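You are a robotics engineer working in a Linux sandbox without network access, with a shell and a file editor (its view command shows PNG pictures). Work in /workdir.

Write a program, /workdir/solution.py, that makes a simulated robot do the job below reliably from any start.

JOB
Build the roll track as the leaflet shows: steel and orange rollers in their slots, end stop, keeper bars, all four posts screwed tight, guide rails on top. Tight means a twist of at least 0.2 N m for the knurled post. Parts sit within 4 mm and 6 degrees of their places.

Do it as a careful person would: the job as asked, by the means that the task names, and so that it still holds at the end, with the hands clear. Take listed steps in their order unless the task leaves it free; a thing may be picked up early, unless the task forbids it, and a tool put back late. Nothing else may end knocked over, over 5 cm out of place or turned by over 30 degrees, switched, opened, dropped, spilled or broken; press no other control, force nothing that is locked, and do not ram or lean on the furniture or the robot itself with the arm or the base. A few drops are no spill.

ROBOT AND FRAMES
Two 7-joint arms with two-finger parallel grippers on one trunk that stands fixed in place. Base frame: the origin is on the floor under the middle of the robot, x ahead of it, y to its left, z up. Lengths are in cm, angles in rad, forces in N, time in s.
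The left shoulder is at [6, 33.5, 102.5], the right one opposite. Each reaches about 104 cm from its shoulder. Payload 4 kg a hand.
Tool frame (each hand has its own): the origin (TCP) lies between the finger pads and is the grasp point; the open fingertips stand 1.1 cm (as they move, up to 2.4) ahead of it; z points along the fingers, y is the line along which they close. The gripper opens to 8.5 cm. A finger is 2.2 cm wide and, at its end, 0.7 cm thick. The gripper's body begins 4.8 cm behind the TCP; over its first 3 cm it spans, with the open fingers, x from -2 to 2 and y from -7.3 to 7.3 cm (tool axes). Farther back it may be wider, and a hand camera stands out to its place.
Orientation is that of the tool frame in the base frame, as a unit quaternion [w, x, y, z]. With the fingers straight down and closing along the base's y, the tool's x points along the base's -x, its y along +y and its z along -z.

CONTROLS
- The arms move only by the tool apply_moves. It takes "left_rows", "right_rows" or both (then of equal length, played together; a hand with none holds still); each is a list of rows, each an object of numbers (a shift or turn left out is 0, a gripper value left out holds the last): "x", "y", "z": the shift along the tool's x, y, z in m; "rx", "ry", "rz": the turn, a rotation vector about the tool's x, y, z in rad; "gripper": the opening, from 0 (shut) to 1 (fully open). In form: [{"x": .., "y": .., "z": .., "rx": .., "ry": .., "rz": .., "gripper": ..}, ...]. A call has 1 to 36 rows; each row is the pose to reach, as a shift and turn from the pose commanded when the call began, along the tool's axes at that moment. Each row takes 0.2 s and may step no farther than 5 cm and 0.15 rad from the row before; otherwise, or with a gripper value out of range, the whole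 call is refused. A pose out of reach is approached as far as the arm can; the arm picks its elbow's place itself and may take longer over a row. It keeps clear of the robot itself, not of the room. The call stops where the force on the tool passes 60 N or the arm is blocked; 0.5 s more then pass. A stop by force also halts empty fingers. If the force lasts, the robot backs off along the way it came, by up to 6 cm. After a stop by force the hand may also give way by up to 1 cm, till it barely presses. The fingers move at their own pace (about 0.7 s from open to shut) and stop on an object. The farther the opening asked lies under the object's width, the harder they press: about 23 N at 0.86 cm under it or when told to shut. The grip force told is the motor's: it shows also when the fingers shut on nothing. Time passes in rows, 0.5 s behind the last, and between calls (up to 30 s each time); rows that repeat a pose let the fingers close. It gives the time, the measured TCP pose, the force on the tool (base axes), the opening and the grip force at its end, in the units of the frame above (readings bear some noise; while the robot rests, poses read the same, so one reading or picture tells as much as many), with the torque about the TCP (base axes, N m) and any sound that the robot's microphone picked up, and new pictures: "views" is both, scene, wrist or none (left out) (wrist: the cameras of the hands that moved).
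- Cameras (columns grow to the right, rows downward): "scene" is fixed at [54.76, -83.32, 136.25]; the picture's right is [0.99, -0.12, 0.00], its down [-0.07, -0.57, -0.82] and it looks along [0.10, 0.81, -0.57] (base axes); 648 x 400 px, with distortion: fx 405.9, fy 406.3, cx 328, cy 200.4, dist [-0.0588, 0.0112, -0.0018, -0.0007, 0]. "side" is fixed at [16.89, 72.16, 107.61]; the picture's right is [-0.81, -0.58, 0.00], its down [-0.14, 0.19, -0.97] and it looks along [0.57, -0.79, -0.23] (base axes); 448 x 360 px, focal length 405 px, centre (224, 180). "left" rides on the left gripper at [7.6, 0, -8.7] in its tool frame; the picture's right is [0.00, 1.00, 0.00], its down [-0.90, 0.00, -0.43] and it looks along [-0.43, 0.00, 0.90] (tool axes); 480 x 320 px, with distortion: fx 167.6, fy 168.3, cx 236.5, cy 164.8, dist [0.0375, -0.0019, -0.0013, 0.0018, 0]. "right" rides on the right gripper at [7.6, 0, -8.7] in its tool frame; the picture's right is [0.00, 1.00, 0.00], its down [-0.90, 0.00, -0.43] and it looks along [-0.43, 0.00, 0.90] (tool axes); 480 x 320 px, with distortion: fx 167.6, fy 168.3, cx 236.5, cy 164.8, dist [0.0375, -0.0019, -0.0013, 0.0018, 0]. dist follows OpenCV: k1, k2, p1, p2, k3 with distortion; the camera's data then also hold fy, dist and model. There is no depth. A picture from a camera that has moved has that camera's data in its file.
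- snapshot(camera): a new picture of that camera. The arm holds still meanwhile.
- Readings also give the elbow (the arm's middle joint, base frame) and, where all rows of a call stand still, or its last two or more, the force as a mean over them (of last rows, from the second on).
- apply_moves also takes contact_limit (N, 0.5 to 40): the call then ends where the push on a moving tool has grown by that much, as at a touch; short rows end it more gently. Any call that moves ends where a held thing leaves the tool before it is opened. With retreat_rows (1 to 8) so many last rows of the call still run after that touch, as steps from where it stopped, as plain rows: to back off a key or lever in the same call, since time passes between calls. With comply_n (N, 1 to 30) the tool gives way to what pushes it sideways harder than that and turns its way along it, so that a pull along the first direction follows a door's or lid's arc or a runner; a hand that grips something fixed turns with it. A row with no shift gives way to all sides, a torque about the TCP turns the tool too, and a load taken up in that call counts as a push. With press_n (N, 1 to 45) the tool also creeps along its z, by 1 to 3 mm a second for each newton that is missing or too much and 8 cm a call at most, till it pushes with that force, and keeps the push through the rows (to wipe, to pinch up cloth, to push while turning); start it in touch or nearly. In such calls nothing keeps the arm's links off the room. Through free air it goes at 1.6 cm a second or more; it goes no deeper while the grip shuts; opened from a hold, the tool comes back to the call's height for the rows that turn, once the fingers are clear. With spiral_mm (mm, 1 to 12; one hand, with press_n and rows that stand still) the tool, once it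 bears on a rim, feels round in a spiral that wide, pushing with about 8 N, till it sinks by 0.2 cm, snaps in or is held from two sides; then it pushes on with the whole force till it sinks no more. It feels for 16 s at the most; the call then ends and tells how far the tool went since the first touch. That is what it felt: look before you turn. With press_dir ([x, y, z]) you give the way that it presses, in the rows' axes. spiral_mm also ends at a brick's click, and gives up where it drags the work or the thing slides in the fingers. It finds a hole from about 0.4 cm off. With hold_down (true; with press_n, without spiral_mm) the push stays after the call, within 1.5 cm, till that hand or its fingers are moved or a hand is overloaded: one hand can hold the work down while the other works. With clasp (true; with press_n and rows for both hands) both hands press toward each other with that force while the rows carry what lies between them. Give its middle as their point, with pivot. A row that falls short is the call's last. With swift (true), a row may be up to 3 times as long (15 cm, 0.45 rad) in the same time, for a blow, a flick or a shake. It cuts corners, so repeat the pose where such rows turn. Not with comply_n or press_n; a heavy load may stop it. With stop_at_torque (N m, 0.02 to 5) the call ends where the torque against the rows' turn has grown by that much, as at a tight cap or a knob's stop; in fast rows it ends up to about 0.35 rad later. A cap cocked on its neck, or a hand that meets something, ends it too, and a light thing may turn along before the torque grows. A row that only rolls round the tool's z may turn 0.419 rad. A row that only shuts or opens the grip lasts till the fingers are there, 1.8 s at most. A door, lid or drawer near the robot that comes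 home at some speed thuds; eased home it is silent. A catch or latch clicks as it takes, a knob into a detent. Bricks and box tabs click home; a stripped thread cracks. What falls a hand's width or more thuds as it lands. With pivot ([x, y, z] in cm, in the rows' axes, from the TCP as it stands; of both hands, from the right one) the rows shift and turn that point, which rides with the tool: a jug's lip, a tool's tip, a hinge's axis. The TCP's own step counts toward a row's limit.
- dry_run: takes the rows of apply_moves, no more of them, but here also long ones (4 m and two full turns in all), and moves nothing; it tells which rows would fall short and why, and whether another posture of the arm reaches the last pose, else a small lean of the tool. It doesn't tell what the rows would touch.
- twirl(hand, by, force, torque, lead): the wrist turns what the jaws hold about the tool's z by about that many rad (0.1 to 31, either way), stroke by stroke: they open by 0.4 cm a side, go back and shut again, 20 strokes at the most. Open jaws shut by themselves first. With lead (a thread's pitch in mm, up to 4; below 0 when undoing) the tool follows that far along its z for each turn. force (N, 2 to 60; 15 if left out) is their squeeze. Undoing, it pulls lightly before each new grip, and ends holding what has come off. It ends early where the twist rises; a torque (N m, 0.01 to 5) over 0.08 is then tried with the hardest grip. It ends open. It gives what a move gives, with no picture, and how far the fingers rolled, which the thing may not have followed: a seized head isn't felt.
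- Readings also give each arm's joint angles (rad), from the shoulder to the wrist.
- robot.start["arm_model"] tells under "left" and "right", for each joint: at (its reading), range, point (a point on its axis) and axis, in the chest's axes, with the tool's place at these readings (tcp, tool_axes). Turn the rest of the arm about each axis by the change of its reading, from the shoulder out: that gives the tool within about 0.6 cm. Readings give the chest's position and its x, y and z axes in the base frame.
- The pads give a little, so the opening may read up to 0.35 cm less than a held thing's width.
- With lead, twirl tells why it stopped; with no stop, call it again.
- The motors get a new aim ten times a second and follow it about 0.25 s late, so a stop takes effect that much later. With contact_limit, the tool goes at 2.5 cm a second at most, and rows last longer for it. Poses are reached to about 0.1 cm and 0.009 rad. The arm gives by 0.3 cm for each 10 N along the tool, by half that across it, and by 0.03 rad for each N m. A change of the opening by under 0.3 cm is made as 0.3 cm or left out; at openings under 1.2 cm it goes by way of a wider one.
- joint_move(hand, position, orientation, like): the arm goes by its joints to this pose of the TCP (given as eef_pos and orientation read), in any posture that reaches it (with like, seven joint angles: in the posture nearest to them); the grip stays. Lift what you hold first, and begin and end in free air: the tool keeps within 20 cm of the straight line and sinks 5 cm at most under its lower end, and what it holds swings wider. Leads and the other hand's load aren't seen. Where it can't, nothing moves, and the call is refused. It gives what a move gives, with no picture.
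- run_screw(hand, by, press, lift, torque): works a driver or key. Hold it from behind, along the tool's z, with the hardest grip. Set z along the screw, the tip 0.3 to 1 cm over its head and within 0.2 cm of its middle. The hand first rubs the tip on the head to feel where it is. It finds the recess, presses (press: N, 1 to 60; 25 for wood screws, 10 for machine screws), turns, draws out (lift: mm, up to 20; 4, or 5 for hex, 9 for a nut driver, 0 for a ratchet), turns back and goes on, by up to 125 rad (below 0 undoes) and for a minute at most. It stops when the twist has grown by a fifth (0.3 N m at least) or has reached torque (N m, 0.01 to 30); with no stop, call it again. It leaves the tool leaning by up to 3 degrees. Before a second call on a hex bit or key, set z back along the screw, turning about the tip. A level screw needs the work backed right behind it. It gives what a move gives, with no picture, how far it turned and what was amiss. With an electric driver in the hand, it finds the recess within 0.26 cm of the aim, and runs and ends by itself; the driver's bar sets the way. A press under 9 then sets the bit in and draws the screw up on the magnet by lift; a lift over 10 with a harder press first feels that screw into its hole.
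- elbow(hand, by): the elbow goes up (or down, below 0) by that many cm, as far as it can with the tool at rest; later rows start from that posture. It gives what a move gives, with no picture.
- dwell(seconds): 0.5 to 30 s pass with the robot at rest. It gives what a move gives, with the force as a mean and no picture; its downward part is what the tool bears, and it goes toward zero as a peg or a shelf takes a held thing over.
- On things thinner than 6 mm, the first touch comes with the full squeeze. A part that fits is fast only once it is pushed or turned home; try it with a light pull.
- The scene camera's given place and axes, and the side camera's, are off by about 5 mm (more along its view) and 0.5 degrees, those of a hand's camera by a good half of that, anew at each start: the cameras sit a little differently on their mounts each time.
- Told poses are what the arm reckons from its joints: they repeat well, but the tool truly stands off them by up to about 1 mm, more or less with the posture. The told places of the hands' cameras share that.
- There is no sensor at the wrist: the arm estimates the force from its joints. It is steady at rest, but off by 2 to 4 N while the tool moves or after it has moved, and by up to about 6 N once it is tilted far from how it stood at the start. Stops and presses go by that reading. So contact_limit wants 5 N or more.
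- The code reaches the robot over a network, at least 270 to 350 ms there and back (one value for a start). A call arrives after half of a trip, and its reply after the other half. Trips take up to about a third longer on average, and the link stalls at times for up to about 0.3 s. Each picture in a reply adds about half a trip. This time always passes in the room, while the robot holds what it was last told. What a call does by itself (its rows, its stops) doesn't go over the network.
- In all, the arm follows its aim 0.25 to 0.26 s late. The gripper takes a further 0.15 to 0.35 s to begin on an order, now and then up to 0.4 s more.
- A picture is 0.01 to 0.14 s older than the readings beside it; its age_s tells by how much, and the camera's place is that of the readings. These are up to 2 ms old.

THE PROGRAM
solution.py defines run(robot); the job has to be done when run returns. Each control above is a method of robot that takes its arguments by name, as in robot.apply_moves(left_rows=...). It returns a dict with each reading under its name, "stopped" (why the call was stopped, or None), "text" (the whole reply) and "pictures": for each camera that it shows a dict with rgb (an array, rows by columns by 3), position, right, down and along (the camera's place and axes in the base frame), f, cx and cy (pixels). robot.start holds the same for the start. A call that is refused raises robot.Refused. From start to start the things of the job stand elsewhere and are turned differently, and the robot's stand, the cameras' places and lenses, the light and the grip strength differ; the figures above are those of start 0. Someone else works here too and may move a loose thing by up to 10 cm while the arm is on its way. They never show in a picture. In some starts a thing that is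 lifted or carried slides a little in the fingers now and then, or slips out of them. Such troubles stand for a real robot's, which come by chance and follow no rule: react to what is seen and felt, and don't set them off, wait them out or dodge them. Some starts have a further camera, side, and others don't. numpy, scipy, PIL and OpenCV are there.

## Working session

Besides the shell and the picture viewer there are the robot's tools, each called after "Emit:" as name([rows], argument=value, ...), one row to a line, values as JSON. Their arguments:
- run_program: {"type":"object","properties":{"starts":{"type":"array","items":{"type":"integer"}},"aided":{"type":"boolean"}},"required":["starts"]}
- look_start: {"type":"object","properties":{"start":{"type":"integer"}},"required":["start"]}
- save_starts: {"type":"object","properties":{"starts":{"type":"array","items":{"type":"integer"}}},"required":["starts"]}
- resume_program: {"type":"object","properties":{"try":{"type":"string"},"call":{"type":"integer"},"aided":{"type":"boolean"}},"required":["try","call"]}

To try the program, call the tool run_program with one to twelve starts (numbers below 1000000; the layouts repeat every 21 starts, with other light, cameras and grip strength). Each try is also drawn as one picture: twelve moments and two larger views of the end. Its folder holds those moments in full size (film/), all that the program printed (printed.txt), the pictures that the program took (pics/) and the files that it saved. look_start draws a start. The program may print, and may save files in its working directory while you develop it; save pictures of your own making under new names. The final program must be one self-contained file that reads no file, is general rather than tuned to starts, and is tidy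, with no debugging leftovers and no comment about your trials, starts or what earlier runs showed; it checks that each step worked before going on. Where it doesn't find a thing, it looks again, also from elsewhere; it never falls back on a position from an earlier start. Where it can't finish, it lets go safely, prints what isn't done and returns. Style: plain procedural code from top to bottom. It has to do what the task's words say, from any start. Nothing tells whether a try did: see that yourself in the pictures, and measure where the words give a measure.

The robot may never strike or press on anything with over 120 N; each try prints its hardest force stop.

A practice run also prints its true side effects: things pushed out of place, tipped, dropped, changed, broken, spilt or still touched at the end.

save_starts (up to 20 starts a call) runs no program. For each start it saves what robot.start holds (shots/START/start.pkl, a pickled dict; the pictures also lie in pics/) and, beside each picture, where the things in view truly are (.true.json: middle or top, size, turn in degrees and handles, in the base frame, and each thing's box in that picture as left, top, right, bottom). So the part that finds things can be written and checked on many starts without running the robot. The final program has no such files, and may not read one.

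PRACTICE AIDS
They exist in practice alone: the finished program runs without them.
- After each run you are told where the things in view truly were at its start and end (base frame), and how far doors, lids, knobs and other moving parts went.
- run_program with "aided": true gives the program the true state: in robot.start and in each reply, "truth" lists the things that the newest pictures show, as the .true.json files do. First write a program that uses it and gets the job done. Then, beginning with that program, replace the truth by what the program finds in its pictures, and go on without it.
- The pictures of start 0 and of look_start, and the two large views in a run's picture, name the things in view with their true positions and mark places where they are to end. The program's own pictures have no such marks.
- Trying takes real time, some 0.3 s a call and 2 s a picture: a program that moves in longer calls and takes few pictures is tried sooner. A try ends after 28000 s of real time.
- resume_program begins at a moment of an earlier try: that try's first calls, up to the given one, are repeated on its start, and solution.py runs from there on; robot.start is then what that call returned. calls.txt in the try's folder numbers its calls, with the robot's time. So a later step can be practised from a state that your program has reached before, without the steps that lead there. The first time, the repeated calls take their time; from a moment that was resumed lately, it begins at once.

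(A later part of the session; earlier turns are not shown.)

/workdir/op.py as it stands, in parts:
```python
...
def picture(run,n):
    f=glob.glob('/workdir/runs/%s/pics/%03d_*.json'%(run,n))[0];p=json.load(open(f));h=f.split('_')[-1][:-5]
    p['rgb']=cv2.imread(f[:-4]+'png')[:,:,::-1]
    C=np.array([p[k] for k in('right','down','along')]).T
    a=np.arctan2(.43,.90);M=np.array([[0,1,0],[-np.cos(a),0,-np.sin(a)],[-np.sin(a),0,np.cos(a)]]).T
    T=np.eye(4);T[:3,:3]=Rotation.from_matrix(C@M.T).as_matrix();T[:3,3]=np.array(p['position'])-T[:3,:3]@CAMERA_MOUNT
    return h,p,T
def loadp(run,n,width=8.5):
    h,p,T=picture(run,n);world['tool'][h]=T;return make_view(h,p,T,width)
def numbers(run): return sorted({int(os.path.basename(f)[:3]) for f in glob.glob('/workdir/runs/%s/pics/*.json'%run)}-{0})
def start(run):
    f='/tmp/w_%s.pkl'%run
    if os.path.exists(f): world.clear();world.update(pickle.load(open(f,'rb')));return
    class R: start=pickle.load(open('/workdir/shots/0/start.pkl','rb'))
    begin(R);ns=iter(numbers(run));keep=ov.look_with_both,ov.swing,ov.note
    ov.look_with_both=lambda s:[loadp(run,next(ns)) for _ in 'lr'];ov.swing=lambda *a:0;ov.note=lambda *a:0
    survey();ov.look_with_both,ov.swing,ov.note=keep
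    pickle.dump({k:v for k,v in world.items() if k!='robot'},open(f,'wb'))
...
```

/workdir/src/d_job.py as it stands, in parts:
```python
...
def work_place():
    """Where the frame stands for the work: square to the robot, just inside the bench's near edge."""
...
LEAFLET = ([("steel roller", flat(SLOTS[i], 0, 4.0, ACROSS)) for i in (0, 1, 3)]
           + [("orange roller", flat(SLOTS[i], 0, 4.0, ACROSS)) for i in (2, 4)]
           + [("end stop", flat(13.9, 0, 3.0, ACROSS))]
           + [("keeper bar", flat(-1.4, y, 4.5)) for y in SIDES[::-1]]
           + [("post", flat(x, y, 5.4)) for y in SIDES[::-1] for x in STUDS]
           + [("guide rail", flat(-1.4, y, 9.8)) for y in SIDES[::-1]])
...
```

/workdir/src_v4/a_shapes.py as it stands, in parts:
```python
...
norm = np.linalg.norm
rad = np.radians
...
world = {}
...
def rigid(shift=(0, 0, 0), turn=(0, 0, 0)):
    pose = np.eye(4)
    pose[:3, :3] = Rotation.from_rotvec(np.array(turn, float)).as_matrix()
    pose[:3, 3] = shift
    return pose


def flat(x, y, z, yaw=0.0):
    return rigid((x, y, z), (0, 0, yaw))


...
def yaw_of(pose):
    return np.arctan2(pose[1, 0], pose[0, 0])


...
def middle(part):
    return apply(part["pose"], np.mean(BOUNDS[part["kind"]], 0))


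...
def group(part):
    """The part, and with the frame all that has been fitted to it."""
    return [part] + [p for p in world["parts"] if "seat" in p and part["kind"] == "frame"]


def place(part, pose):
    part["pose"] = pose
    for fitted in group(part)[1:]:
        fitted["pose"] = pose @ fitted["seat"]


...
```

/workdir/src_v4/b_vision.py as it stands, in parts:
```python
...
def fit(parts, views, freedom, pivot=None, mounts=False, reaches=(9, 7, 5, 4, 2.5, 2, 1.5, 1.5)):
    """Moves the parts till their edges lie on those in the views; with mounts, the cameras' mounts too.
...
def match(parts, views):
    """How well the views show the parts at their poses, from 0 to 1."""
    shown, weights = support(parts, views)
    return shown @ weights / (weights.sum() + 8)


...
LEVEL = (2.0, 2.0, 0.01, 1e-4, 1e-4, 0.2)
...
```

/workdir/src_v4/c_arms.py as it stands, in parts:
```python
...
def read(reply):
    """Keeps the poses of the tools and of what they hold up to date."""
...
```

View /workdir/runs/033_start136/film.png

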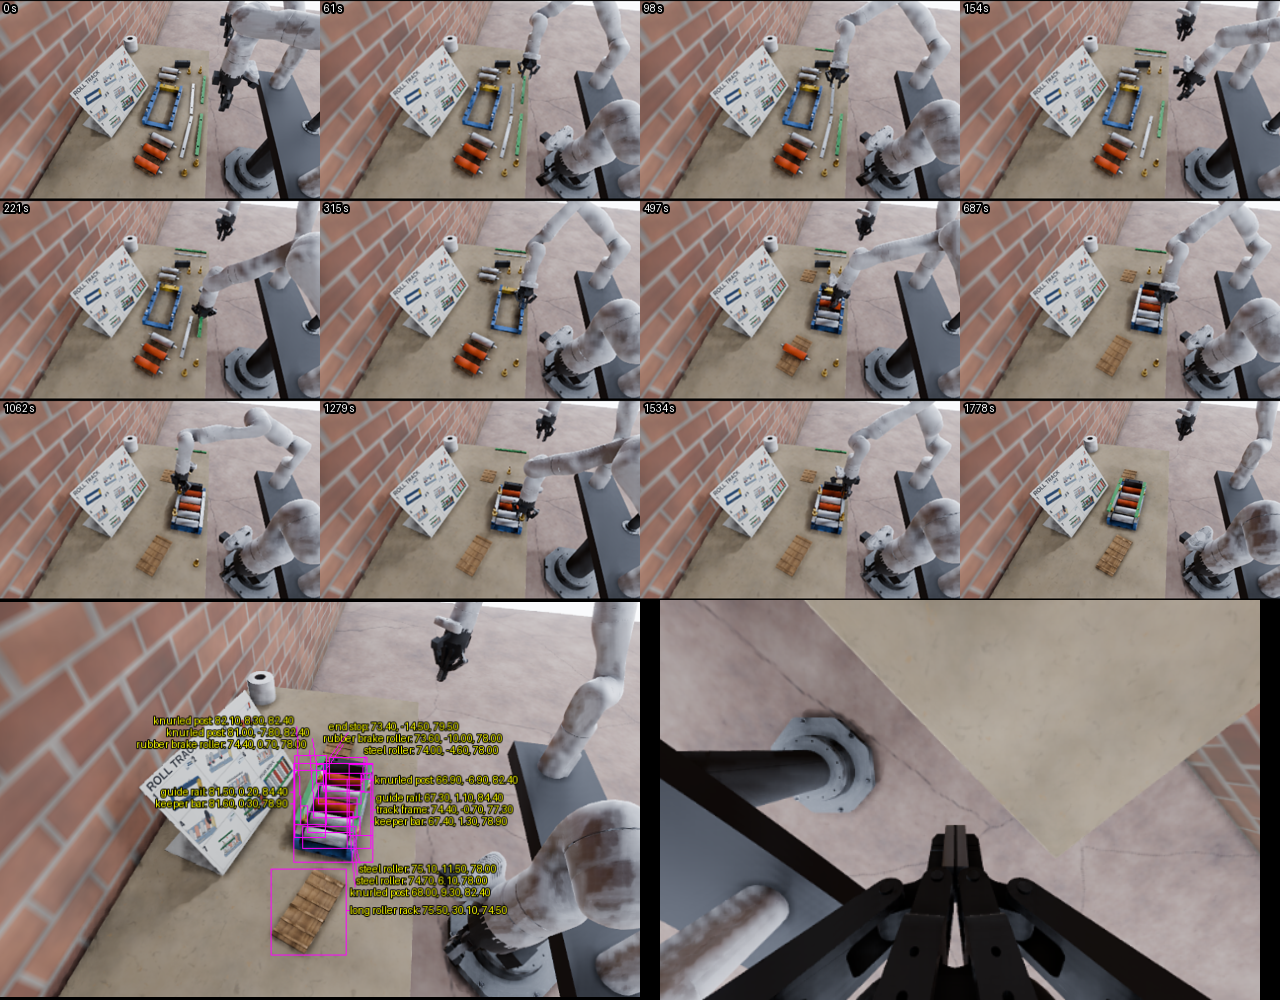

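```bash
cd /workdir; cat > t_meas.py <<'E'
from op import *
# frame end (x,y,yaw); rollers (x,y,kind); stop; keepers; rails; start posts; end posts
D={
125:((73.1,1.0,-79),[(70.6,12.9,'s'),(73.6,-3.0,'s'),(72.8,2.3,'o'),(71.6,7.6,'s'),(74.6,-8.3,'o')],(75.5,-12.6),[(79.8,3.6),(65.8,.9)],[(79.7,3.6),(65.7,.9)],[(55.6,34.8,-71),(55.9,-31.9,-81),(63,37,-106),(62.2,-33.2,-113)],[(64.3,9,-118),(67.3,-6.9,-40),(78.3,11.6,-154),(81.3,-4.3,-69)]),
126:((73.6,1.2,-96),[(74.7,13.3,'s'),(73,-2.7,'s'),(73.7,2.6,'o'),(74.1,8,'s'),(72.4,-8.1,'o')],(72,-12.5),[(80.8,1.8),(66.7,3.4)],[(80.7,1.8),(66.6,3.3)],[(65.6,38.8,-103),(64.6,-39.9,-75),(60.2,33.2,-106),(62.7,-31.7,-68)],[(81.7,9.9,-174),(79.9,-6.2,-54),(67.5,11.4,-170),(65.8,-4.7,-44)]),
127:((74.2,-1.4,-83),[(72.4,10.6,'s'),(74.5,-5.3,'s'),(75.2,-10.7,'o'),(73.1,5.3,'s'),(74,0,'o')],(75.9,-15.1),[(66.9,-1),(81.1,.9)],[(66.9,-.9),(81,.8)],[(56,32.2,-72),(64,-38.7,-74),(62.9,34.8,-68),(61.5,-31.7,-69)],[(65.9,7.1,-123),(82.1,-7.1,-41),(80,8.9,-117),(68,-9,-24)]),
128:((74.1,0,-83),[(72.3,12.1,'s'),(74.4,-3.9,'s'),(73.8,1.4,'o'),(73,6.7,'s'),(75.1,-9.3,'o')],(75.8,-13.7),[(80.9,2.4),(66.8,.5)],[(80.9,2.3),(66.8,.4)],[(66,22.1,-89),(57.3,-36,-105),(64.1,35.7,-92),(64.3,-36.5,-59)],[(65.8,8.5,-139),(67.9,-7.5,-69),(79.9,10.4,-140),(82,-5.7,-26)]),
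129:((75.8,-.4,-90),[(75.6,11.8,'s'),(75.7,-4.3,'s'),(75.7,1,'o'),(75.6,6.4,'s'),(75.7,-9.8,'o')],(75.8,-14.2),[(82.9,1),(68.7,1)],[(82.8,1.1),(68.6,.9)],[(55.3,30.7,-108),(65.6,-23.5,-92),(59.9,33.4,-77),(64.8,-30.6,-115)],[(68.7,9.1,-173),(68.8,-7.1,-62),(82.9,9.1,-163),(83,-7.1,-83)]),
130:((70.1,-.6,-92),[(70.3,11.6,'s'),(69.8,-4.6,'s'),(70.1,.8,'o'),(70.2,6.2,'s'),(69.7,-10,'o')],(69.6,-14.4),[(77.4,.5),(63.1,1.1)],[(77.2,.5),(63,1)],[(57.6,33.2,-70),(63.2,-37.7,-94),(62.8,36.7,-91),(58.2,-32.4,-123)],[(63.4,9.1,-125),(77,-7.5,-59),(77.6,8.7,-177),(62.8,-7.1,-85)]),
131:((70.3,-.6,-93),[(70.7,11.6,'s'),(69.9,-4.5,'s'),(70.4,.8,'o'),(70.5,6.2,'s'),(69.6,-9.9,'o')],(69.5,-14.4),[(77.4,.4),(63.2,1.2)],[(77.4,.4),(63.2,1.1)],[(55.8,34.4,-97),(66.2,-26.2,-108),(63.6,31.1,-112),(62,-32.7,-58)],[(77.9,8.5,-158),(62.9,-6.9,-80),(63.7,9.3,-172),(77,-7.6,-26)]),
132:((72.6,.4,-79),[(69.9,12.3,'s'),(73.1,-3.5,'s'),(72.2,1.7,'o'),(71,7,'s'),(74.2,-8.9,'o')],(75.2,-13.2),[(79.2,3.2),(65.2,.3)],[(79.1,3.2),(65.3,.3)],[(64.2,37,-109),(55,-33.5,-72),(61.3,30.5,-99),(60.4,-32.6,-92)],[(77.6,11.1,-150),(80.8,-4.8,-26),(63.7,8.3,-143),(66.9,-7.6,-40)]),
133:((73.6,-1,-83),[(72,11,'s'),(73.8,-5,'s'),(74.4,-10.4,'o'),(72.6,5.6,'s'),(73.3,.3,'o')],(75.1,-14.8),[(66.3,-.5),(80.4,1.2)],[(66.3,-.5),(80.4,1.1)],[(57.9,38,-121),(57.3,-34.1,-112),(66.1,30.3,-60),(62.1,-31.9,-74)],[(79.5,9.2,-170),(81.4,-6.9,-75),(65.4,7.6,-109),(67.3,-8.5,-37)]),
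134:((71.4,1.2,-95),[(72.2,13.3,'s'),(70.9,-2.7,'s'),(71.5,2.6,'o'),(71.8,8,'s'),(70.4,-8.1,'o')],(70.1,-12.6),[(78.6,2),(64.4,3.3)],[(78.5,2),(64.3,3.1)],[(54.9,35,-76),(58.2,-35.1,-71),(63.4,32.1,-104),(66.2,-35.5,-94)],[(79.3,10.1,-142),(63.7,-4.9,-52),(65.1,11.3,-168),(77.9,-6.1,145)]),
135:((75.7,.1,-80),[(73.4,12.1,'s'),(76.1,-3.8,'s'),(75.5,1.5,'o'),(74.3,6.8,'s'),(77,-9.1,'o')],(77.9,-13.5),[(82.5,2.7),(68.3,.2)],[(82.4,2.6),(68.4,.2)],[(57.4,36.1,-79),(56.7,-33.5,-90),(62.4,30.6,-94),(61.4,-36.6,-100)],[(81.1,10.7,-130),(69.8,-7.7,-46),(67.1,8.3,-136),(83.8,-5.3,-35)]),
136:((74.4,-.7,-94),[(75.1,11.5,'s'),(74,-4.6,'s'),(74.4,.7,'o'),(74.7,6.1,'s'),(73.6,-10,'o')],(73.4,-14.5),[(81.6,.3),(67.4,1.3)],[(81.5,.2),(67.3,1.1)],[(55.9,31.5,-80),(57.4,-35.1,-54),(60.6,36.9,-61),(65,-33,-102)],[(68,9.3,-137),(81,-7.8,-32),(82.1,8.3,-129),(66.9,-6.9,-141)]),
}
for s,(f,ro,st,ke,ra,p0,p1) in D.items():
    items=[(('steel' if k=='s' else 'orange')+' roller',(x,y)) for x,y,k in ro]+[('end stop',st)]+[('keeper bar',p) for p in ke]+[('guide rail',p) for p in ra]+[('post',p[:2]) for p in p1]
    best=None
    for dy in np.arange(-.5,.51,.1):
        F=flat(f[0],f[1],0,rad(f[2]+dy))
        e=[min(norm((F@seat)[:2,3]-p) for k2,seat in LEAFLET if k2==k) for k,p in items]
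        if best is None or sum(np.square(e))<sum(np.square(best)): best=e
    print(s,'worst %.2f'%max(best),items[int(np.argmax(best))][0],end=' | ')
    run='033_start%d'%s
    P=[(n,)+picture(run,n)[::2] for n in numbers(run)]
    calls=open('runs/%s/calls.txt'%run).read().splitlines()
    for a,b in zip(p0,p1):
        picks=[(n,T) for n,h,T in P if norm(T[:2,3]-a[:2])<1.0 and T[2,2]<-.995 and T[2,3]<91]
        if not picks: print('  ?  ',end=' ');continue
        n0,T0=picks[-1]
        pl=[(n,T) for n,h,T in P if n>n0 and T[2,2]<-.99 and abs(T[1,3])<14 and 80<T[2,3]<88][:1]
        n1,T1=pl[0]
        over=(a[2]+np.degrees(yaw_of(T1)-yaw_of(T0))-(b[2]-(f[2]+90))+180)%360-180
        print('%5.1f(%d,%d)'%(over,np.degrees(yaw_of(T0)),np.degrees(yaw_of(T1))),end=' ')
    print()
E
python3 t_meas.py; cat runs/033_start136/calls.txt | awk '{print $4}' | sort | uniq -c
```

```text
125 worst 0.25 orange roller |  11.9(-44,-90)  14.6(44,89)  13.6(-45,-90)  13.4(42,89) 
126 worst 0.24 steel roller |  16.8(-40,-89)  17.3(46,90)  13.2(-44,-89)  14.8(46,90) 
127 worst 0.25 steel roller |  11.7(-44,-91)  10.9(52,88)  10.6(-45,-90)  13.6(37,89) 
128 worst 0.23 steel roller |  11.6(-45,-90)   9.0(50,88)   9.3(-45,-90)  12.4(50,89) 
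129 worst 0.16 steel roller |  13.8(-39,-91)  14.2(45,89)  10.3(-15,-90)  12.9(44,89) 
130 worst 0.20 steel roller |   7.4(-44,-90)   9.9(42,89)   8.4(-15,-90)   9.4(39,89) 
131 worst 0.24 steel roller |  12.0(-44,-90)  14.5(43,89)  10.8(-45,-91)  14.9(39,89) 
132 worst 0.30 steel roller |   8.1(-46,-90)   9.0(45,89)   9.9(-45,-90)   9.1(39,89) 
133 worst 0.29 orange roller |   9.7(-45,-91)  12.4(46,88)   9.4(-44,-91)  11.4(47,88) 
134 worst 0.25 steel roller |  16.3(-44,-89)  17.2(49,90)  14.7(-45,-89) 167.4(39,91) 
135 worst 0.29 orange roller |  10.8(-40,-91)   3.3(51,88)   9.4(-48,-91)   9.2(24,88) 
136 worst 0.18 orange roller |  -1.2(-38,-92)  17.9(44,88)  10.3(-38,-92)  75.9(46,87) 
    510 apply_moves
      2 joint_move
      9 twirl
```

```bash
cd /workdir; for s in 125 126 127 128 129 130 131 132 133 134 135 136; do echo -n "$s: "; awk '{if($4=="twirl") printf "%d(%.0fs) ", $1, $2-p; p=$2}' runs/033_start$s/calls.txt; echo; done; cat > t_tmp.py <<'E'
from op import *
for s in range(125,137):
    run='033_start%d'%s
    start(run)
    calls=open('runs/%s/calls.txt'%run).read().splitlines()
    tw=[i+1 for i,l in enumerate(calls) if 'twirl' in l]
    fr=world['frame']
    place(fr,work_place())
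    # the first picture over the drawn frame with an empty frame
    P=[(n,)+picture(run,n)[::2] for n in numbers(run)]
    out=[]
    for n,h,T in P:
        if n>tw[0]-8 and n<tw[-1]+60 and abs(T[1,3])<14 and 86<T[2,3]<96 and T[2,2]<-.99:
            v=loadp(run,n,4.0)
            for p in world['parts'][1:]: p['lost']=True
            fit([fr],[v],LEVEL,rigid(middle(fr))); fit([fr],[v],LEVEL,rigid(middle(fr)))
            out.append('%d:%.1f(%.2f)'%(n,np.degrees(yaw_of(fr['pose'])),match([fr],[v])))
    print(s,*out,flush=True)
E
timeout 550 python3 t_tmp.py
```

```text
125: 295(63s) 298(77s) 333(64s) 336(70s) 364(64s) 367(66s) 395(64s) 398(68s) 
126: 280(63s) 283(78s) 318(64s) 321(70s) 349(63s) 352(67s) 387(65s) 390(58s) 
127: 278(63s) 281(64s) 314(63s) 317(74s) 345(64s) 348(72s) 382(64s) 385(60s) 
128: 279(63s) 282(63s) 315(64s) 318(74s) 360(64s) 363(63s) 405(63s) 408(69s) 411(48s) 
129: 281(63s) 284(70s) 312(66s) 315(72s) 343(64s) 346(73s) 402(64s) 405(58s) 
130: 283(62s) 286(62s) 342(64s) 345(65s) 348(68s) 395(64s) 398(61s) 452(63s) 455(76s) 458(65s) 
131: 295(62s) 298(79s) 333(64s) 336(66s) 362(63s) 365(68s) 398(64s) 401(67s) 
132: 279(63s) 282(73s) 336(63s) 339(74s) 379(64s) 382(63s) 432(64s) 435(75s) 
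133: 321(64s) 324(72s) 373(65s) 376(70s) 379(66s) 426(63s) 429(72s) 472(63s) 475(60s) 
134: 280(63s) 283(67s) 380(64s) 383(68s) 409(63s) 412(68s) 454(64s) 457(66s) 
135: 280(64s) 283(63s) 330(64s) 333(64s) 336(69s) 376(63s) 379(63s) 419(64s) 422(69s) 425(76s) 
136: 307(62s) 310(73s) 343(64s) 346(59s) 381(63s) 384(69s) 419(64s) 422(68s) 425(40s) 
125 333:-90.1(0.10) 363:-90.6(0.09) 374:-87.0(0.10) 397:-90.5(0.10) 407:-90.4(0.07) 431:-90.8(0.11) 441:-90.8(0.06)
126 317:-88.6(0.11) 347:-89.6(0.08) 358:-87.1(0.05) 381:-89.9(0.09) 392:-89.5(0.07) 422:-89.1(0.09) 433:-89.2(0.07)
127 315:-90.8(0.07) 344:-90.5(0.05) 355:-85.5(0.06) 376:-82.7(0.05) 387:-85.3(0.05) 417:-84.7(0.07) 428:-85.7(0.08)
128 316:-89.4(0.06) 345:-91.0(0.07) 356:-91.4(0.05) 392:-92.5(0.10) 402:-93.0(0.09) 439:-91.3(0.09) 450:-92.4(0.08)
129 320:-90.1(0.08) 341:-91.0(0.07) 352:-93.1(0.08) 375:-94.2(0.10) 386:-95.0(0.08) 423:-91.2(0.09) 447:-91.2(0.06)
130 319:-91.1(0.10) 373:-90.2(0.17) 383:-84.5(0.09) 432:-82.3(0.08) 442:-88.8(0.10) 492:-91.1(0.15) 502:-90.7(0.06)
131 334:-90.3(0.07) 363:-91.3(0.07) 374:-91.2(0.05) 397:-91.9(0.09) 407:-91.3(0.06) 436:-91.4(0.09) 446:-91.7(0.07)
132 316:-90.8(0.07) 369:-91.0(0.06) 379:-85.6(0.02) 415:-87.8(0.07) 425:-90.8(0.12) 468:-91.2(0.13) 478:-94.0(0.09)
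133 360:-90.1(0.07) 405:-91.1(0.08) 416:-95.6(0.09) 465:-93.2(0.09) 475:-90.7(0.08) 510:-91.4(0.09) 521:-91.3(0.13)
134 316:-94.8(0.08) 346:-96.7(0.07) 425:-101.1(0.06) 446:-102.3(0.07) 456:-99.5(0.09) 491:-98.2(0.11) 502:-97.1(0.12)
135 318:-89.4(0.06) 362:-91.0(0.07) 373:-88.0(0.07) 413:-90.8(0.10) 423:-90.3(0.08) 458:-90.4(0.10) 469:-91.5(0.06)
136 347:-94.3(0.08) 375:-92.5(0.07) 386:-87.5(0.07) 414:-84.8(0.07) 425:-91.6(0.06) 455:-92.5(0.10) 466:-94.3(0.12)
```

```bash
cd /workdir; python3 - <<'E'
s=open('t_meas.py').read()
s=s.replace("    calls=open(","""    start(run); fr=world['frame']; F=work_place(); world['parts']=[fr]+[{'kind':k,'seat':seat,'pose':F@seat} for k,seat in LEAFLET[:8]]; place(fr,F)
    calls=open(""")
s=s.replace("        over=(","""        v=loadp(run,n1,2.6); fit(group(fr),[v],LEVEL,rigid(middle(fr))); fit(group(fr),[v],LEVEL,rigid(middle(fr))); fy=np.degrees(yaw_of(fr['pose']))
        over=(""").replace("(f[2]+90)","(f[2]-fy)").replace("np.degrees(yaw_of(T1))),end","match(group(fr),[v])*100),end")
open('t_meas.py','w').write(s)
E
python3 t_meas.py
```

```text
125 worst 0.25 orange roller |  12.6(-44,69)  15.3(44,65)  14.4(-45,70)  14.2(42,52) 
126 worst 0.24 steel roller |  15.9(-40,62)  16.5(46,56)  12.5(-44,61)  14.1(46,63) 
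127 worst 0.25 steel roller |  12.3(-44,21)  11.3(52,25)  11.0(-45,58)  14.3(37,66) 
128 worst 0.23 steel roller |  12.8(-45,66)  10.1(50,62)  10.4(-45,62)  13.5(50,53) 
129 worst 0.16 steel roller |  14.8(-39,67)  15.3(45,63)  11.4(-15,65)  14.0(44,55) 
130 worst 0.20 steel roller |   8.0(-44,26)  10.5(42,56)   8.8(-15,70)   9.9(39,66) 
131 worst 0.24 steel roller |  13.3(-44,60)  15.7(43,59)  12.2(-45,64)  16.2(39,53) 
132 worst 0.30 steel roller |   8.6(-46,58)   9.5(45,52)  10.5(-45,61)   9.6(39,63) 
133 worst 0.29 orange roller |  11.0(-45,65)  13.8(46,54)  10.7(-44,66)  12.6(47,66) 
134 worst 0.25 steel roller |  15.5(-44,62)  16.4(49,66)  14.0(-45,67) 166.7(39,59) 
135 worst 0.29 orange roller |  11.6(-40,63)   4.3(51,59)  10.4(-48,58)  10.2(24,56) 
136 worst 0.18 orange roller |   0.9(-38,26)  20.0(44,59)  12.3(-38,68)  78.0(46,64) 
```

```bash
cd /workdir; for f in exp1.py exp2.py exp3.py; do echo "## $f"; cat $f | cut -c1-220; done; ls runs | awk -F_ '{print $1}' | uniq -c | tr '\n' ' '; ls runs | head -80 | tr '\n' ' '
```

```text
## exp1.py

def draw_frame_near():
    global LEAFLET
    near = min(SIDES, key=lambda y: seat_pose(flat(0, y, 0))[0, 3])
def build():
    global LEAFLET
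    near = min(SIDES, key=lambda y: seat_pose(flat(0, y, 0))[0, 3])
    LEAFLET = [("keeper bar", flat(-1.4, near, 4.5)), ("post", flat(STUDS[0], near, 5.4))]
    persist(install_next); persist(install_next); raise Halt()
def truth(hand):
    r = call("apply_moves", **{hand + "_rows": [row()]}, views="wrist")
    T = world["tool"][hand]
    ps = [t for t in r.get('truth', []) if 'post' in t['name'] and norm(np.array(t['centre'][:2]) - T[:2, 3]) < 3]
    fr = [t['yaw'] for t in r.get('truth', []) if 'frame' in t['name']]
    note('TRUTH', [(t['yaw'], t['centre'][2]) for t in ps], fr, 'tool yaw %.1f' % np.degrees(yaw_of(T)), 'Tz', r[hand + '_ft_torque'][2], 'grip', r[hand + '_grasp_force'])
def tighten(part, seat, hand):
    roll = world["reply"][hand + "_joint angles"][6]
    knurl = (seat_pose(seat) @ HOLDS["post"][0]["tool"])[2, 3]
    let_go(part); truth(hand)
    def back(by): set_opening(hand, 4.0); roll_by(hand, SIDE[hand] * (roll - world["reply"][hand + "_joint angles"][6]) - by)
    for by in (15., 10.):
        call("twirl", hand=hand, by=by, lead=1.0, force=30, torque=0.35); set_opening(hand, 4.0)
        move({hand: raised(world["tool"][hand], knurl - world["tool"][hand][2, 3])}, pace=0.25, contact_limit=8)
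    for g in range(3):
        back(1.2); truth(hand); set_opening(hand, 0)
        for k in range(6):
            roll_by(hand, 0.4); truth(hand)
    for w, ladder in ((0, (.15, .2, .25, .3, .35, .4, .5)), (4, (.05, .1, .15, .2))):
        for lim in ladder:
            back(0.7); set_opening(hand, w); r = roll_by(hand, 1.4, stop_at_torque=lim)
            note('LADDER', w, lim, bool(r['stopped']), r[hand + '_ft_torque'][2], r['stopped'])
    back(0.7); truth(hand)
    call("twirl", hand=hand, by=3., lead=0.01, force=60, torque=1.0); truth(hand)
    lift(hand)
## exp2.py

def build():
    rng = np.random.default_rng(int(abs(world['home'][0, 3]) * 100))
    bars = [p for p in world['parts'] if p['kind'] in BARS]
    s = 1 if rng.random() < .5 else -1
    bars = sorted([p for p in bars if middle(p)[1] * s > 0], key=lambda p: middle(p)[0])
    def park():
        for p in bars:
            if abs(middle(p)[1]) < 25: pick(p, SIDE); set_down(p)
    persist(park)
    for cycle in range(20):
        if world['robot'].n > 290: break
        p = bars[cycle % 2]
        def drop():
            tidy()
            hand = pick(p, SIDE)
            p['hold'] = {**p['hold'], 'turn over': (0, 10, rng.uniform(62, 78))}
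            x, y = parking_place(p)
            travel(hand, laying_pose(p, x, y)); move({hand: raised(laying_pose(p, x, y), 1.2)}, pace=1.2)
            let_go(p); set_opening(hand, 3); move({hand: world["tool"][hand] @ rigid((0, 0, -4))}); lift(hand)
        def fix():
            recover(); note('DROPPED', p['kind'], 'SIDE' if p['pose'][2, 2] < .9 else 'flat')
        persist(drop); persist(fix); persist(tidy)
    raise Halt()
## exp3.py

def build():
    rng = np.random.default_rng(int(abs(world['home'][0, 3]) * 100))
    bars = [p for p in world['parts'] if p['kind'] in BARS]
    s = 1 if rng.random() < .5 else -1
    bars = sorted([p for p in bars if middle(p)[1] * s > 0], key=lambda p: middle(p)[0])
    rail = [p for p in bars if p['kind'] == 'guide rail'][0]
    def park():
        for p in bars:
            if abs(middle(p)[1]) < 25: pick(p, SIDE); set_down(p)
    persist(park)
    def crowd():
        a, b = sorted(bars, key=lambda p: abs(middle(p)[1]))
        hand = 'left' if s > 0 else 'right'
        m = middle(a); gap = rng.uniform(0.0, 0.7)
        start = tool_pose((m[0], m[1] - s * 3, BENCH + 0.35), 0, rad(10), 0)
        travel(hand, start, 0); lower(hand, start)
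        move({hand: tool_pose((m[0], middle(b)[1] - s * (1.6 + gap + 0.8 + 0.7), BENCH + 0.35), 0, rad(10), 0)}, pace=0.5)
        move({hand: rigid((0, -s * 0.7, 0)) @ world['tool'][hand]}); lift(hand)
        a['pose'] = rigid((0, middle(b)[1] - s * (1.6 + gap) - m[1], 0)) @ a['pose']; world['busy'] = a
        look_around(middle(a)); note('CROWDED', middle(a).round(2), middle(b).round(2))
    persist(crowd)
    p = bars[int(rng.random() * 2)]
    def take():
        pick(p, SIDE); set_down(p); note('TAKEN')
    persist(take)
    for cycle in range(20):
        if world['robot'].n > 230: break
        p = rail
        def drop():
            tidy()
            hand = pick(p, SIDE)
            p['hold'] = {**p['hold'], 'turn over': (0, 10, -rng.uniform(64, 74))}
            x, y = parking_place(p)
            travel(hand, laying_pose(p, x, y)); lower(hand, laying_pose(p, x, y), 6)
            let_go(p); set_opening(hand, 4); move({hand: world["tool"][hand] @ rigid((0, 0, -4))}); lift(hand)
        def fix():
            recover(); note('DROPPED', p['kind'], 'SIDE' if p['pose'][2, 2] < .9 else 'flat')
        persist(drop); persist(fix); persist(tidy)
    raise Halt()
      1 003       1 004       1 005       1 006       6 007       2 008       2 009       1 010       4 011       4 012       1 013      12 014       3 015       3 016       3 017       1 018       1 019       2 020       1 021       1 022      12 023       4 024       1 025       1 026       1 027       8 028       6 029       6 030      10 031       8 032      12 033 003_start0 004_start0 005_start0 006_start0 007_start11 007_start14 007_start17 007_start18 007_start3 007_start8 008_start0 008_start8 009_start0 009_start8 010_start0 011_start1 011_start15 011_start17 011_start2 012_start4 012_start5 012_start6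 012_start7 013_start6 014_start21 014_start30 014_start31 014_start33 014_start34 014_start37 014_start40 014_start41 014_start51 014_start54 014_start58 014_start61 015_start30 015_start41 015_start5 016_start10 016_start40 016_start9 017_start10 017_start33 017_start9 018_start33 019_start33 020_start12 020_start13 021_start12 022_start33 023_start100 023_start101 023_start102 023_start103 023_start104 023_start105 023_start106 023_start107 023_start108 023_start109 023_start110 023_start111 024_start104 024_start106 024_start107 024_start111 025_start104 026_start104 027_start104 028_start100 028_start103 028_start104 028_start109 028_start110 028_start112 028_start113 028_start114 029_start103 029_start104 
```

```bash
cd /workdir; python3 t_over.py; for s in 116 118 122; do echo == $s; grep -E "^stroke|^turned" runs/031_start$s/log.txt | cut -c1-140; done; grep -A22 -m1 "^turned" runs/031_start118/log.txt | cut -c1-200
```

```text
116 grip 30.6  14.4 (n2)  14.3 (n1)  12.3 (n2)  15.5 (n2) False
117 grip 42.6  14.7 (n3)  14.1 (n1)  14.4 (n1)  15.5 (n1) False
121 grip 35.0  13.1 (n3)  13.5 (n3)  13.0 (n1)  14.0 (n3) False
122 grip 36.8  12.3 (n4)  11.4 (n3)  11.2 (n3)  14.0 (n2) False
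123 grip 26.1  12.4 (n3)  13.3 (n2)  11.7 (n2)  14.8 (n3) False
124 grip 43.5  13.1 (n2)  14.2 (n2)  14.9 (n2)  15.0 (n2) False
118 grip 41.8  11.5 (n4)  20.4 (n2)  12.1 (n5)  14.2 (n4) False
119 grip 31.9  14.1 (n2)  15.1 (n2)  14.8 (n4)  49.2 (n3) False
120 grip 45.4  15.2 (n1)  28.8 (n1)  16.8 (n1)  17.5 (n2) False
== 116
turned 26.878 1
stroke 0.7 None
stroke 0.6 stopped in row 3 (left hand): the torque grew by the amount asked; the commanded pose is now the measured one
turned 26.162 1
stroke 0.7 stopped in row 6 (right hand): the torque grew by the amount asked; the commanded pose is now the measured one
turned 27.401000000000003 1
stroke 0.7 None
stroke 0.6 stopped in row 2 (left hand): the torque grew by the amount asked; the commanded pose is now the measured one
turned 25.272 1
stroke 0.7 None
stroke 0.6 stopped in row 2 (right hand): the torque grew by the amount asked; the commanded pose is now the measured one
== 118
turned 26.878 1
stroke 0.7 None
stroke 0.6 None
stroke 0.5 None
stroke 0.4 stopped in row 2 (left hand): the torque grew by the amount asked; the commanded pose is now the measured one
turned 26.459000000000003 1
stroke 0.7 None
stroke 0.6 stopped in row 7 (right hand): the torque grew by the amount asked; the commanded pose is now the measured one
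turned 26.354 1
stroke 0.7 None
stroke 0.6 None
stroke 0.5 None
stroke 0.4 None
stroke 0.3 stopped in row 2 (left hand): the torque grew by the amount asked; the commanded pose is now the measured one
turned 27.715000000000003 1
stroke 0.7 None
stroke 0.6 None
stroke 0.5 None
stroke 0.4 stopped in row 7 (right hand): the torque grew by the amount asked; the commanded pose is now the measured one
== 122
turned 26.878 1
stroke 0.7 None
stroke 0.6 None
stroke 0.5 None
stroke 0.4 stopped in row 7 (left hand): the torque grew by the amount asked; the commanded pose is now the measured one
turned 26.197000000000003 1
stroke 0.7 None
stroke 0.6 None
stroke 0.5 stopped in row 7 (right hand): the torque grew by the amount asked; the commanded pose is now the measured one
turned 27.401000000000003 1
stroke 0.7 None
stroke 0.6 None
stroke 0.5 stopped in row 6 (left hand): the torque grew by the amount asked; the commanded pose is now the measured one
turned 26.337000000000003 1
stroke 0.7 None
stroke 0.6 stopped in row 3 (right hand): the torque grew by the amount asked; the commanded pose is now the measured one
turned 26.878 1
 #289 798s apply_moves  l n15 [69.39, 9.53, 82.48] F[-1.9, -0.7, 0.0] w3.88 T0.08 J0.0,0.1 
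 #290 800s apply_moves  l n3 [69.43, 9.49, 83.96] F[-0.4, 0.5, 0.3] w3.88 T-0.07 J0.0,0.1 
 #291 801s apply_moves  l n1 [69.34, 9.54, 83.9] F[-0.9, 0.0, -0.3] w1.48 T-0.05 J0.0,0.1 
 #292 804s apply_moves {'press_n': 45} l n10 [69.53, 9.44, 83.44] F[-17.0, 8.1, 46.1] w1.48 T0.06 J0.0,0.1 
 #293 807s apply_moves {'press_n': 45, 'stop_at_torque': 0.7} l n7 [69.13, 8.37, 83.44] F[-20.8, -3.8, 46.8] w1.48 T0.33 J-0.3,1.3 
stroke 0.7 None
 #294 810s apply_moves {'press_n': 3} l n10 [69.12, 8.39, 83.45] F[-4.7, -10.2, 3.4] w1.48 T0.12 J-0.3,1.4 
 #295 812s apply_moves  l n1 [69.12, 8.38, 83.45] F[-1.8, 1.0, 1.4] w4.05 T0.02 J-0.3,1.4 
 #296 814s apply_moves  l n8 [69.4, 9.55, 83.25] F[0.6, 1.0, 0.1] w4.05 T-0.01 J0.0,-0.0 
 #297 816s apply_moves  l n2 [69.44, 9.55, 83.95] F[0.5, 0.1, 0.2] w4.05 T-0.09 J0.0,-0.0 
 #298 818s apply_moves  l n1 [69.42, 9.51, 83.94] F[0.3, -1.2, -0.2] w1.48 T-0.08 J0.0,-0.0 
 #299 820s apply_moves {'press_n': 45} l n10 [69.58, 9.44, 83.44] F[-13.2, 4.9, 45.0] w1.48 T0.09 J0.0,-0.0 
 #300 824s apply_moves {'press_n': 45, 'stop_at_torque': 0.6} l n7 [69.23, 8.36, 83.46] F[-18.7, -3.6, 46.2] w1.48 T0.29 J-0.3,1.3 
stroke 0.6 None
 #301 827s apply_moves {'press_n': 3} l n10 [69.22, 8.37, 83.47] F[-1.6, -10.7, 3.9] w1.48 T0.01 J-0.3,1.3 
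 #302 829s apply_moves  l n1 [69.22, 8.36, 83.46] F[-0.8, 1.2, 0.5] w4.05 T0.03 J-0.3,1.3 
 #303 832s apply_moves  l n8 [69.43, 9.53, 83.03] F[-0.3, 1.5, 1.7] w4.05 T0.11 J-0.0,-0.0 
 #304 833s apply_moves  l n2 [69.45, 9.5, 83.96] F[-0.6, 0.7, -0.1] w4.05 T-0.03 J-0.0,-0.0 
 #305 834s apply_moves  l n1 [69.45, 9.5, 83.89] F[-1.0, 0.4, 0.3] w1.48 T0.0 J-0.0,-0.0 
 #306 837s apply_moves {'press_n': 45} l n10 [69.61, 9.46, 83.44] F[-15.3, 5.9, 44.6] w1.48 T0.18 J-0.0,-0.0 
 #307 841s apply_moves {'press_n': 45, 'stop_at_torque': 0.5} l n7 [69.22, 8.4, 83.43] F[-17.0, -4.0, 45.4] w1.48 T0.19 J-0.3,1.3 
stroke 0.5 None
```

```bash
cd /workdir; grep -l "TRUTH" runs/*/log.txt; for f in $(grep -l "TRUTH" runs/*/log.txt); do echo == $f; grep -E "TRUTH|LADDER" $f | cut -c1-150; done | head -150
```

```text
runs/024_start104/log.txt
runs/024_start106/log.txt
runs/024_start107/log.txt
runs/024_start111/log.txt
== runs/024_start104/log.txt
TRUTH [(-154.0, 82.9)] [-79.0] tool yaw -93.6 Tz -0.09 grip 21.4
TRUTH [(-105.0, 82.4)] [-79.0] tool yaw -18.6 Tz 0.01 grip 0.0
TRUTH [(-128.0, 82.4)] [-79.0] tool yaw -41.5 Tz -0.11 grip 22.2
TRUTH [(-150.0, 82.4)] [-79.0] tool yaw -64.1 Tz -0.03 grip 21.5
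TRUTH [(-160.0, 82.4)] [-79.0] tool yaw -87.1 Tz 0.02 grip 21.5
TRUTH [(-161.0, 82.4)] [-79.0] tool yaw -110.0 Tz 0.05 grip 21.4
TRUTH [(-161.0, 82.4)] [-79.0] tool yaw -133.0 Tz -0.01 grip 21.9
TRUTH [(-161.0, 82.4)] [-79.0] tool yaw -155.8 Tz -0.03 grip 22.0
TRUTH [(-161.0, 82.4)] [-79.0] tool yaw -29.1 Tz -0.05 grip 0.0
TRUTH [(-161.0, 82.4)] [-79.0] tool yaw -51.9 Tz -0.05 grip 21.7
TRUTH [(-161.0, 82.4)] [-79.0] tool yaw -74.8 Tz 0.15 grip 22.5
TRUTH [(-162.0, 82.4)] [-79.0] tool yaw -97.9 Tz -0.03 grip 22.0
TRUTH [(-162.0, 82.4)] [-79.0] tool yaw -120.7 Tz 0.03 grip 22.0
TRUTH [(-162.0, 82.4)] [-79.0] tool yaw -143.8 Tz 0.04 grip 21.7
TRUTH [(-162.0, 82.4)] [-79.0] tool yaw -166.7 Tz 0.2 grip 22.2
TRUTH [(-162.0, 82.4)] [-79.0] tool yaw -29.7 Tz 0.09 grip 0.0
TRUTH [(-162.0, 82.4)] [-79.0] tool yaw -52.3 Tz 0.11 grip 21.4
TRUTH [(-162.0, 82.4)] [-79.0] tool yaw -75.0 Tz 0.06 grip 22.0
TRUTH [(-162.0, 82.4)] [-79.0] tool yaw -98.1 Tz -0.15 grip 21.6
TRUTH [(-163.0, 82.4)] [-79.0] tool yaw -121.0 Tz 0.11 grip 21.7
TRUTH [(-163.0, 82.4)] [-79.0] tool yaw -144.3 Tz 0.09 grip 22.0
TRUTH [(-163.0, 82.4)] [-79.0] tool yaw -166.9 Tz 0.09 grip 21.8
LADDER 0 0.15 True -0.03 stopped in row 2 (left hand): the torque grew by the amount asked; the commanded pose is now the measured one
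LADDER 0 0.2 True -0.1 stopped in row 3 (left hand): the torque grew by the amount asked; the commanded pose is now the measured one
LADDER 0 0.25 False 0.08 None
LADDER 0 0.3 False 0.05 None
LADDER 0 0.35 False 0.19 None
LADDER 0 0.4 False 0.1 None
LADDER 0 0.5 False 0.11 None
LADDER 4 0.05 True 0.04 stopped in row 3 (left hand): the torque grew by the amount asked; the commanded pose is now the measured one
LADDER 4 0.1 False -0.11 None
LADDER 4 0.15 False 0.08 None
LADDER 4 0.2 False 0.04 None
TRUTH [(-164.0, 82.4)] [-79.0] tool yaw -55.9 Tz 0.02 grip 0.0
TRUTH [(-165.0, 82.4)] [-79.0] tool yaw -107.8 Tz 0.06 grip 0.3
== runs/024_start106/log.txt
TRUTH [(-126.0, 82.9)] [-81.0] tool yaw -96.3 Tz 0.03 grip 31.4
TRUTH [(-79.0, 82.4)] [-81.0] tool yaw -22.8 Tz -0.04 grip 0.1
TRUTH [(-102.0, 82.4)] [-81.0] tool yaw -45.7 Tz 0.05 grip 30.9
TRUTH [(-125.0, 82.4)] [-81.0] tool yaw -68.6 Tz 0.01 grip 30.9
TRUTH [(-137.0, 82.4)] [-81.0] tool yaw -91.5 Tz 0.14 grip 31.0
TRUTH [(-137.0, 82.4)] [-81.0] tool yaw -114.2 Tz 0.04 grip 30.5
TRUTH [(-137.0, 82.4)] [-81.0] tool yaw -137.6 Tz -0.05 grip 30.5
TRUTH [(-138.0, 82.4)] [-81.0] tool yaw -160.3 Tz -0.02 grip 30.4
TRUTH [(-138.0, 82.4)] [-81.0] tool yaw -31.6 Tz -0.06 grip 0.0
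TRUTH [(-138.0, 82.4)] [-81.0] tool yaw -54.1 Tz 0.19 grip 30.6
TRUTH [(-138.0, 82.4)] [-81.0] tool yaw -76.9 Tz 0.12 grip 30.3
TRUTH [(-138.0, 82.4)] [-81.0] tool yaw -99.9 Tz 0.16 grip 30.9
TRUTH [(-138.0, 82.4)] [-81.0] tool yaw -122.8 Tz 0.03 grip 31.1
TRUTH [(-139.0, 82.4)] [-81.0] tool yaw -146.0 Tz -0.03 grip 30.9
TRUTH [(-139.0, 82.4)] [-81.0] tool yaw -169.0 Tz 0.02 grip 30.8
TRUTH [(-139.0, 82.4)] [-81.0] tool yaw -31.8 Tz -0.1 grip 0.1
TRUTH [(-139.0, 82.4)] [-81.0] tool yaw -54.5 Tz 0.23 grip 31.5
TRUTH [(-139.0, 82.4)] [-81.0] tool yaw -77.5 Tz 0.08 grip 31.4
TRUTH [(-139.0, 82.4)] [-81.0] tool yaw -100.4 Tz 0.09 grip 30.7
TRUTH [(-139.0, 82.4)] [-81.0] tool yaw -123.3 Tz -0.02 grip 30.6
TRUTH [(-140.0, 82.4)] [-81.0] tool yaw -146.2 Tz 0.09 grip 31.2
TRUTH [(-140.0, 82.4)] [-81.0] tool yaw -169.2 Tz 0.08 grip 30.5
LADDER 0 0.15 True -0.28 stopped in row 2 (left hand): the torque grew by the amount asked; the commanded pose is now the measured one
LADDER 0 0.2 True -0.04 stopped in row 2 (left hand): the torque grew by the amount asked; the commanded pose is now the measured one
LADDER 0 0.25 True -0.21 stopped in row 3 (left hand): the torque grew by the amount asked; the commanded pose is now the measured one
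LADDER 0 0.3 True -0.24 stopped in row 3 (left hand): the torque grew by the amount asked; the commanded pose is now the measured one
LADDER 0 0.35 False 0.1 None
LADDER 0 0.4 False 0.17 None
LADDER 0 0.5 False 0.23 None
LADDER 4 0.05 True 0.06 stopped in row 3 (left hand): the torque grew by the amount asked; the commanded pose is now the measured one
LADDER 4 0.1 False -0.09 None
LADDER 4 0.15 True 0.02 stopped in row 3 (left hand): the torque grew by the amount asked; the commanded pose is now the measured one
LADDER 4 0.2 False -0.02 None
TRUTH [(-140.0, 82.4)] [-81.0] tool yaw -58.4 Tz 0.06 grip 0.1
TRUTH [(-141.0, 82.4)] [-81.0] tool yaw -110.1 Tz -0.04 grip 0.1
== runs/024_start107/log.txt
TRUTH [(-145.0, 82.9)] [-82.0] tool yaw -96.9 Tz -0.03 grip 23.2
TRUTH [(-97.0, 82.4)] [-82.0] tool yaw -23.5 Tz -0.05 grip 0.0
TRUTH [(-120.0, 82.4)] [-82.0] tool yaw -46.7 Tz -0.07 grip 24.0
TRUTH [(-143.0, 82.4)] [-82.0] tool yaw -69.2 Tz -0.12 grip 23.7
TRUTH [(-153.0, 82.4)] [-82.0] tool yaw -92.4 Tz 0.0 grip 24.0
TRUTH [(-153.0, 82.4)] [-82.0] tool yaw -115.0 Tz 0.02 grip 24.0
TRUTH [(-154.0, 82.4)] [-82.0] tool yaw -138.3 Tz 0.02 grip 23.7
TRUTH [(-154.0, 82.4)] [-82.0] tool yaw -161.0 Tz -0.01 grip 23.3
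TRUTH [(-154.0, 82.4)] [-82.0] tool yaw -32.3 Tz 0.14 grip 0.1
TRUTH [(-154.0, 82.4)] [-82.0] tool yaw -55.2 Tz 0.07 grip 23.4
TRUTH [(-154.0, 82.4)] [-82.0] tool yaw -78.0 Tz 0.1 grip 24.0
TRUTH [(-154.0, 82.4)] [-82.0] tool yaw -101.0 Tz -0.09 grip 24.0
TRUTH [(-154.0, 82.4)] [-82.0] tool yaw -123.8 Tz 0.13 grip 23.6
TRUTH [(-155.0, 82.4)] [-82.0] tool yaw -146.8 Tz 0.03 grip 23.9
TRUTH [(-155.0, 82.4)] [-82.0] tool yaw -169.8 Tz -0.05 grip 23.4
TRUTH [(-155.0, 82.4)] [-82.0] tool yaw -33.2 Tz -0.05 grip 0.0
TRUTH [(-155.0, 82.4)] [-82.0] tool yaw -56.1 Tz 0.09 grip 24.0
TRUTH [(-155.0, 82.4)] [-82.0] tool yaw -78.8 Tz 0.14 grip 24.4
TRUTH [(-155.0, 82.4)] [-82.0] tool yaw -101.6 Tz 0.16 grip 23.8
TRUTH [(-155.0, 82.4)] [-82.0] tool yaw -124.6 Tz -0.05 grip 23.7
TRUTH [(-156.0, 82.4)] [-82.0] tool yaw -147.6 Tz 0.18 grip 24.1
TRUTH [(-156.0, 82.4)] [-82.0] tool yaw -170.2 Tz 0.1 grip 23.6
LADDER 0 0.15 True -0.02 stopped in row 2 (left hand): the torque grew by the amount asked; the commanded pose is now the measured one
LADDER 0 0.2 True -0.2 stopped in row 2 (left hand): the torque grew by the amount asked; the commanded pose is now the measured one
LADDER 0 0.25 True -0.12 stopped in row 5 (left hand): the torque grew by the amount asked; the commanded pose is now the measured one
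LADDER 0 0.3 True -0.05 stopped in row 3 (left hand): the torque grew by the amount asked; the commanded pose is now the measured one
LADDER 0 0.35 False 0.08 None
LADDER 0 0.4 False 0.01 None
LADDER 0 0.5 False 0.08 None
LADDER 4 0.05 True -0.07 stopped in row 4 (left hand): the torque grew by the amount asked; the commanded pose is now the measured one
LADDER 4 0.1 False -0.19 None
LADDER 4 0.15 True -0.05 stopped in row 3 (left hand): the torque grew by the amount asked; the commanded pose is now the measured one
LADDER 4 0.2 False 0.08 None
TRUTH [(-156.0, 82.4)] [-82.0] tool yaw -60.4 Tz 0.03 grip 0.2
TRUTH [(-157.0, 82.4)] [-82.0] tool yaw -112.0 Tz 0.04 grip 0.1
== runs/024_start111/log.txt
TRUTH [(-160.0, 82.9)] [-77.0] tool yaw -91.9 Tz 0.11 grip 31.6
TRUTH [(-123.0, 82.4)] [-77.0] tool yaw -20.1 Tz 0.04 grip 0.0
TRUTH [(-146.0, 82.4)] [-77.0] tool yaw -43.1 Tz -0.02 grip 31.6
TRUTH [(-168.0, 82.4)] [-77.0] tool yaw -65.9 Tz 0.09 grip 32.1
TRUTH [(-171.0, 82.4)] [-77.0] tool yaw -89.0 Tz 0.14 grip 32.0
TRUTH [(-171.0, 82.4)] [-77.0] tool yaw -112.0 Tz 0.08 grip 31.7
TRUTH [(-171.0, 82.4)] [-77.0] tool yaw -134.6 Tz 0.09 grip 32.2
TRUTH [(-171.0, 82.4)] [-77.0] tool yaw -157.9 Tz -0.04 grip 32.1
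TRUTH [(-171.0, 82.4)] [-77.0] tool yaw -30.2 Tz -0.06 grip 0.1
TRUTH [(-171.0, 82.4)] [-77.0] tool yaw -52.9 Tz -0.01 grip 31.8
TRUTH [(-171.0, 82.4)] [-77.0] tool yaw -75.9 Tz -0.01 grip 31.7
TRUTH [(-172.0, 82.4)] [-77.0] tool yaw -98.6 Tz 0.05 grip 31.6
TRUTH [(-172.0, 82.4)] [-77.0] tool yaw -122.0 Tz -0.12 grip 32.4
TRUTH [(-172.0, 82.4)] [-77.0] tool yaw -144.4 Tz 0.11 grip 32.1
TRUTH [(-172.0, 82.4)] [-77.0] tool yaw -167.5 Tz 0.19 grip 31.6
TRUTH [(-172.0, 82.4)] [-77.0] tool yaw -31.4 Tz 0.08 grip 0.0
TRUTH [(-172.0, 82.4)] [-77.0] tool yaw -54.3 Tz 0.0 grip 31.6
TRUTH [(-172.0, 82.4)] [-77.0] tool yaw -77.1 Tz 0.07 grip 31.5
TRUTH [(-173.0, 82.4)] [-77.0] tool yaw -100.0 Tz 0.08 grip 31.7
TRUTH [(-173.0, 82.4)] [-77.0] tool yaw -122.8 Tz 0.06 grip 31.7
TRUTH [(-173.0, 82.4)] [-77.0] tool yaw -145.7 Tz 0.01 grip 32.2
TRUTH [(-173.0, 82.4)] [-77.0] tool yaw -168.6 Tz -0.01 grip 31.5
LADDER 0 0.15 True -0.06 stopped in row 3 (left hand): the torque grew by the amount asked; the commanded pose is now the measured one
LADDER 0 0.2 True -0.11 stopped in row 2 (left hand): the torque grew by the amount asked; the commanded pose is now the measured one
LADDER 0 0.25 False 0.08 None
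LADDER 0 0.3 True -0.18 stopped in row 2 (left hand): the torque grew by the amount asked; the commanded pose is now the measured one
LADDER 0 0.35 True -0.04 stopped in row 2 (left hand): the torque grew by the amount asked; the commanded pose is now the measured one
LADDER 0 0.4 False 0.21 None
LADDER 0 0.5 False 0.03 None
LADDER 4 0.05 False -0.06 None
LADDER 4 0.1 True 0.02 stopped in row 2 (left hand): the torque grew by the amount asked; the commanded pose is now the measured one
LADDER 4 0.15 True -0.04 stopped in row 3 (left hand): the torque grew by the amount asked; the commanded pose is now the measured one
LADDER 4 0.2 False -0.1 None
TRUTH [(-174.0, 82.4)] [-77.0] tool yaw -56.8 Tz 0.0 grip 0.1
TRUTH [(-174.0, 82.4)] [-77.0] tool yaw -108.8 Tz -0.05 grip 0.0
```

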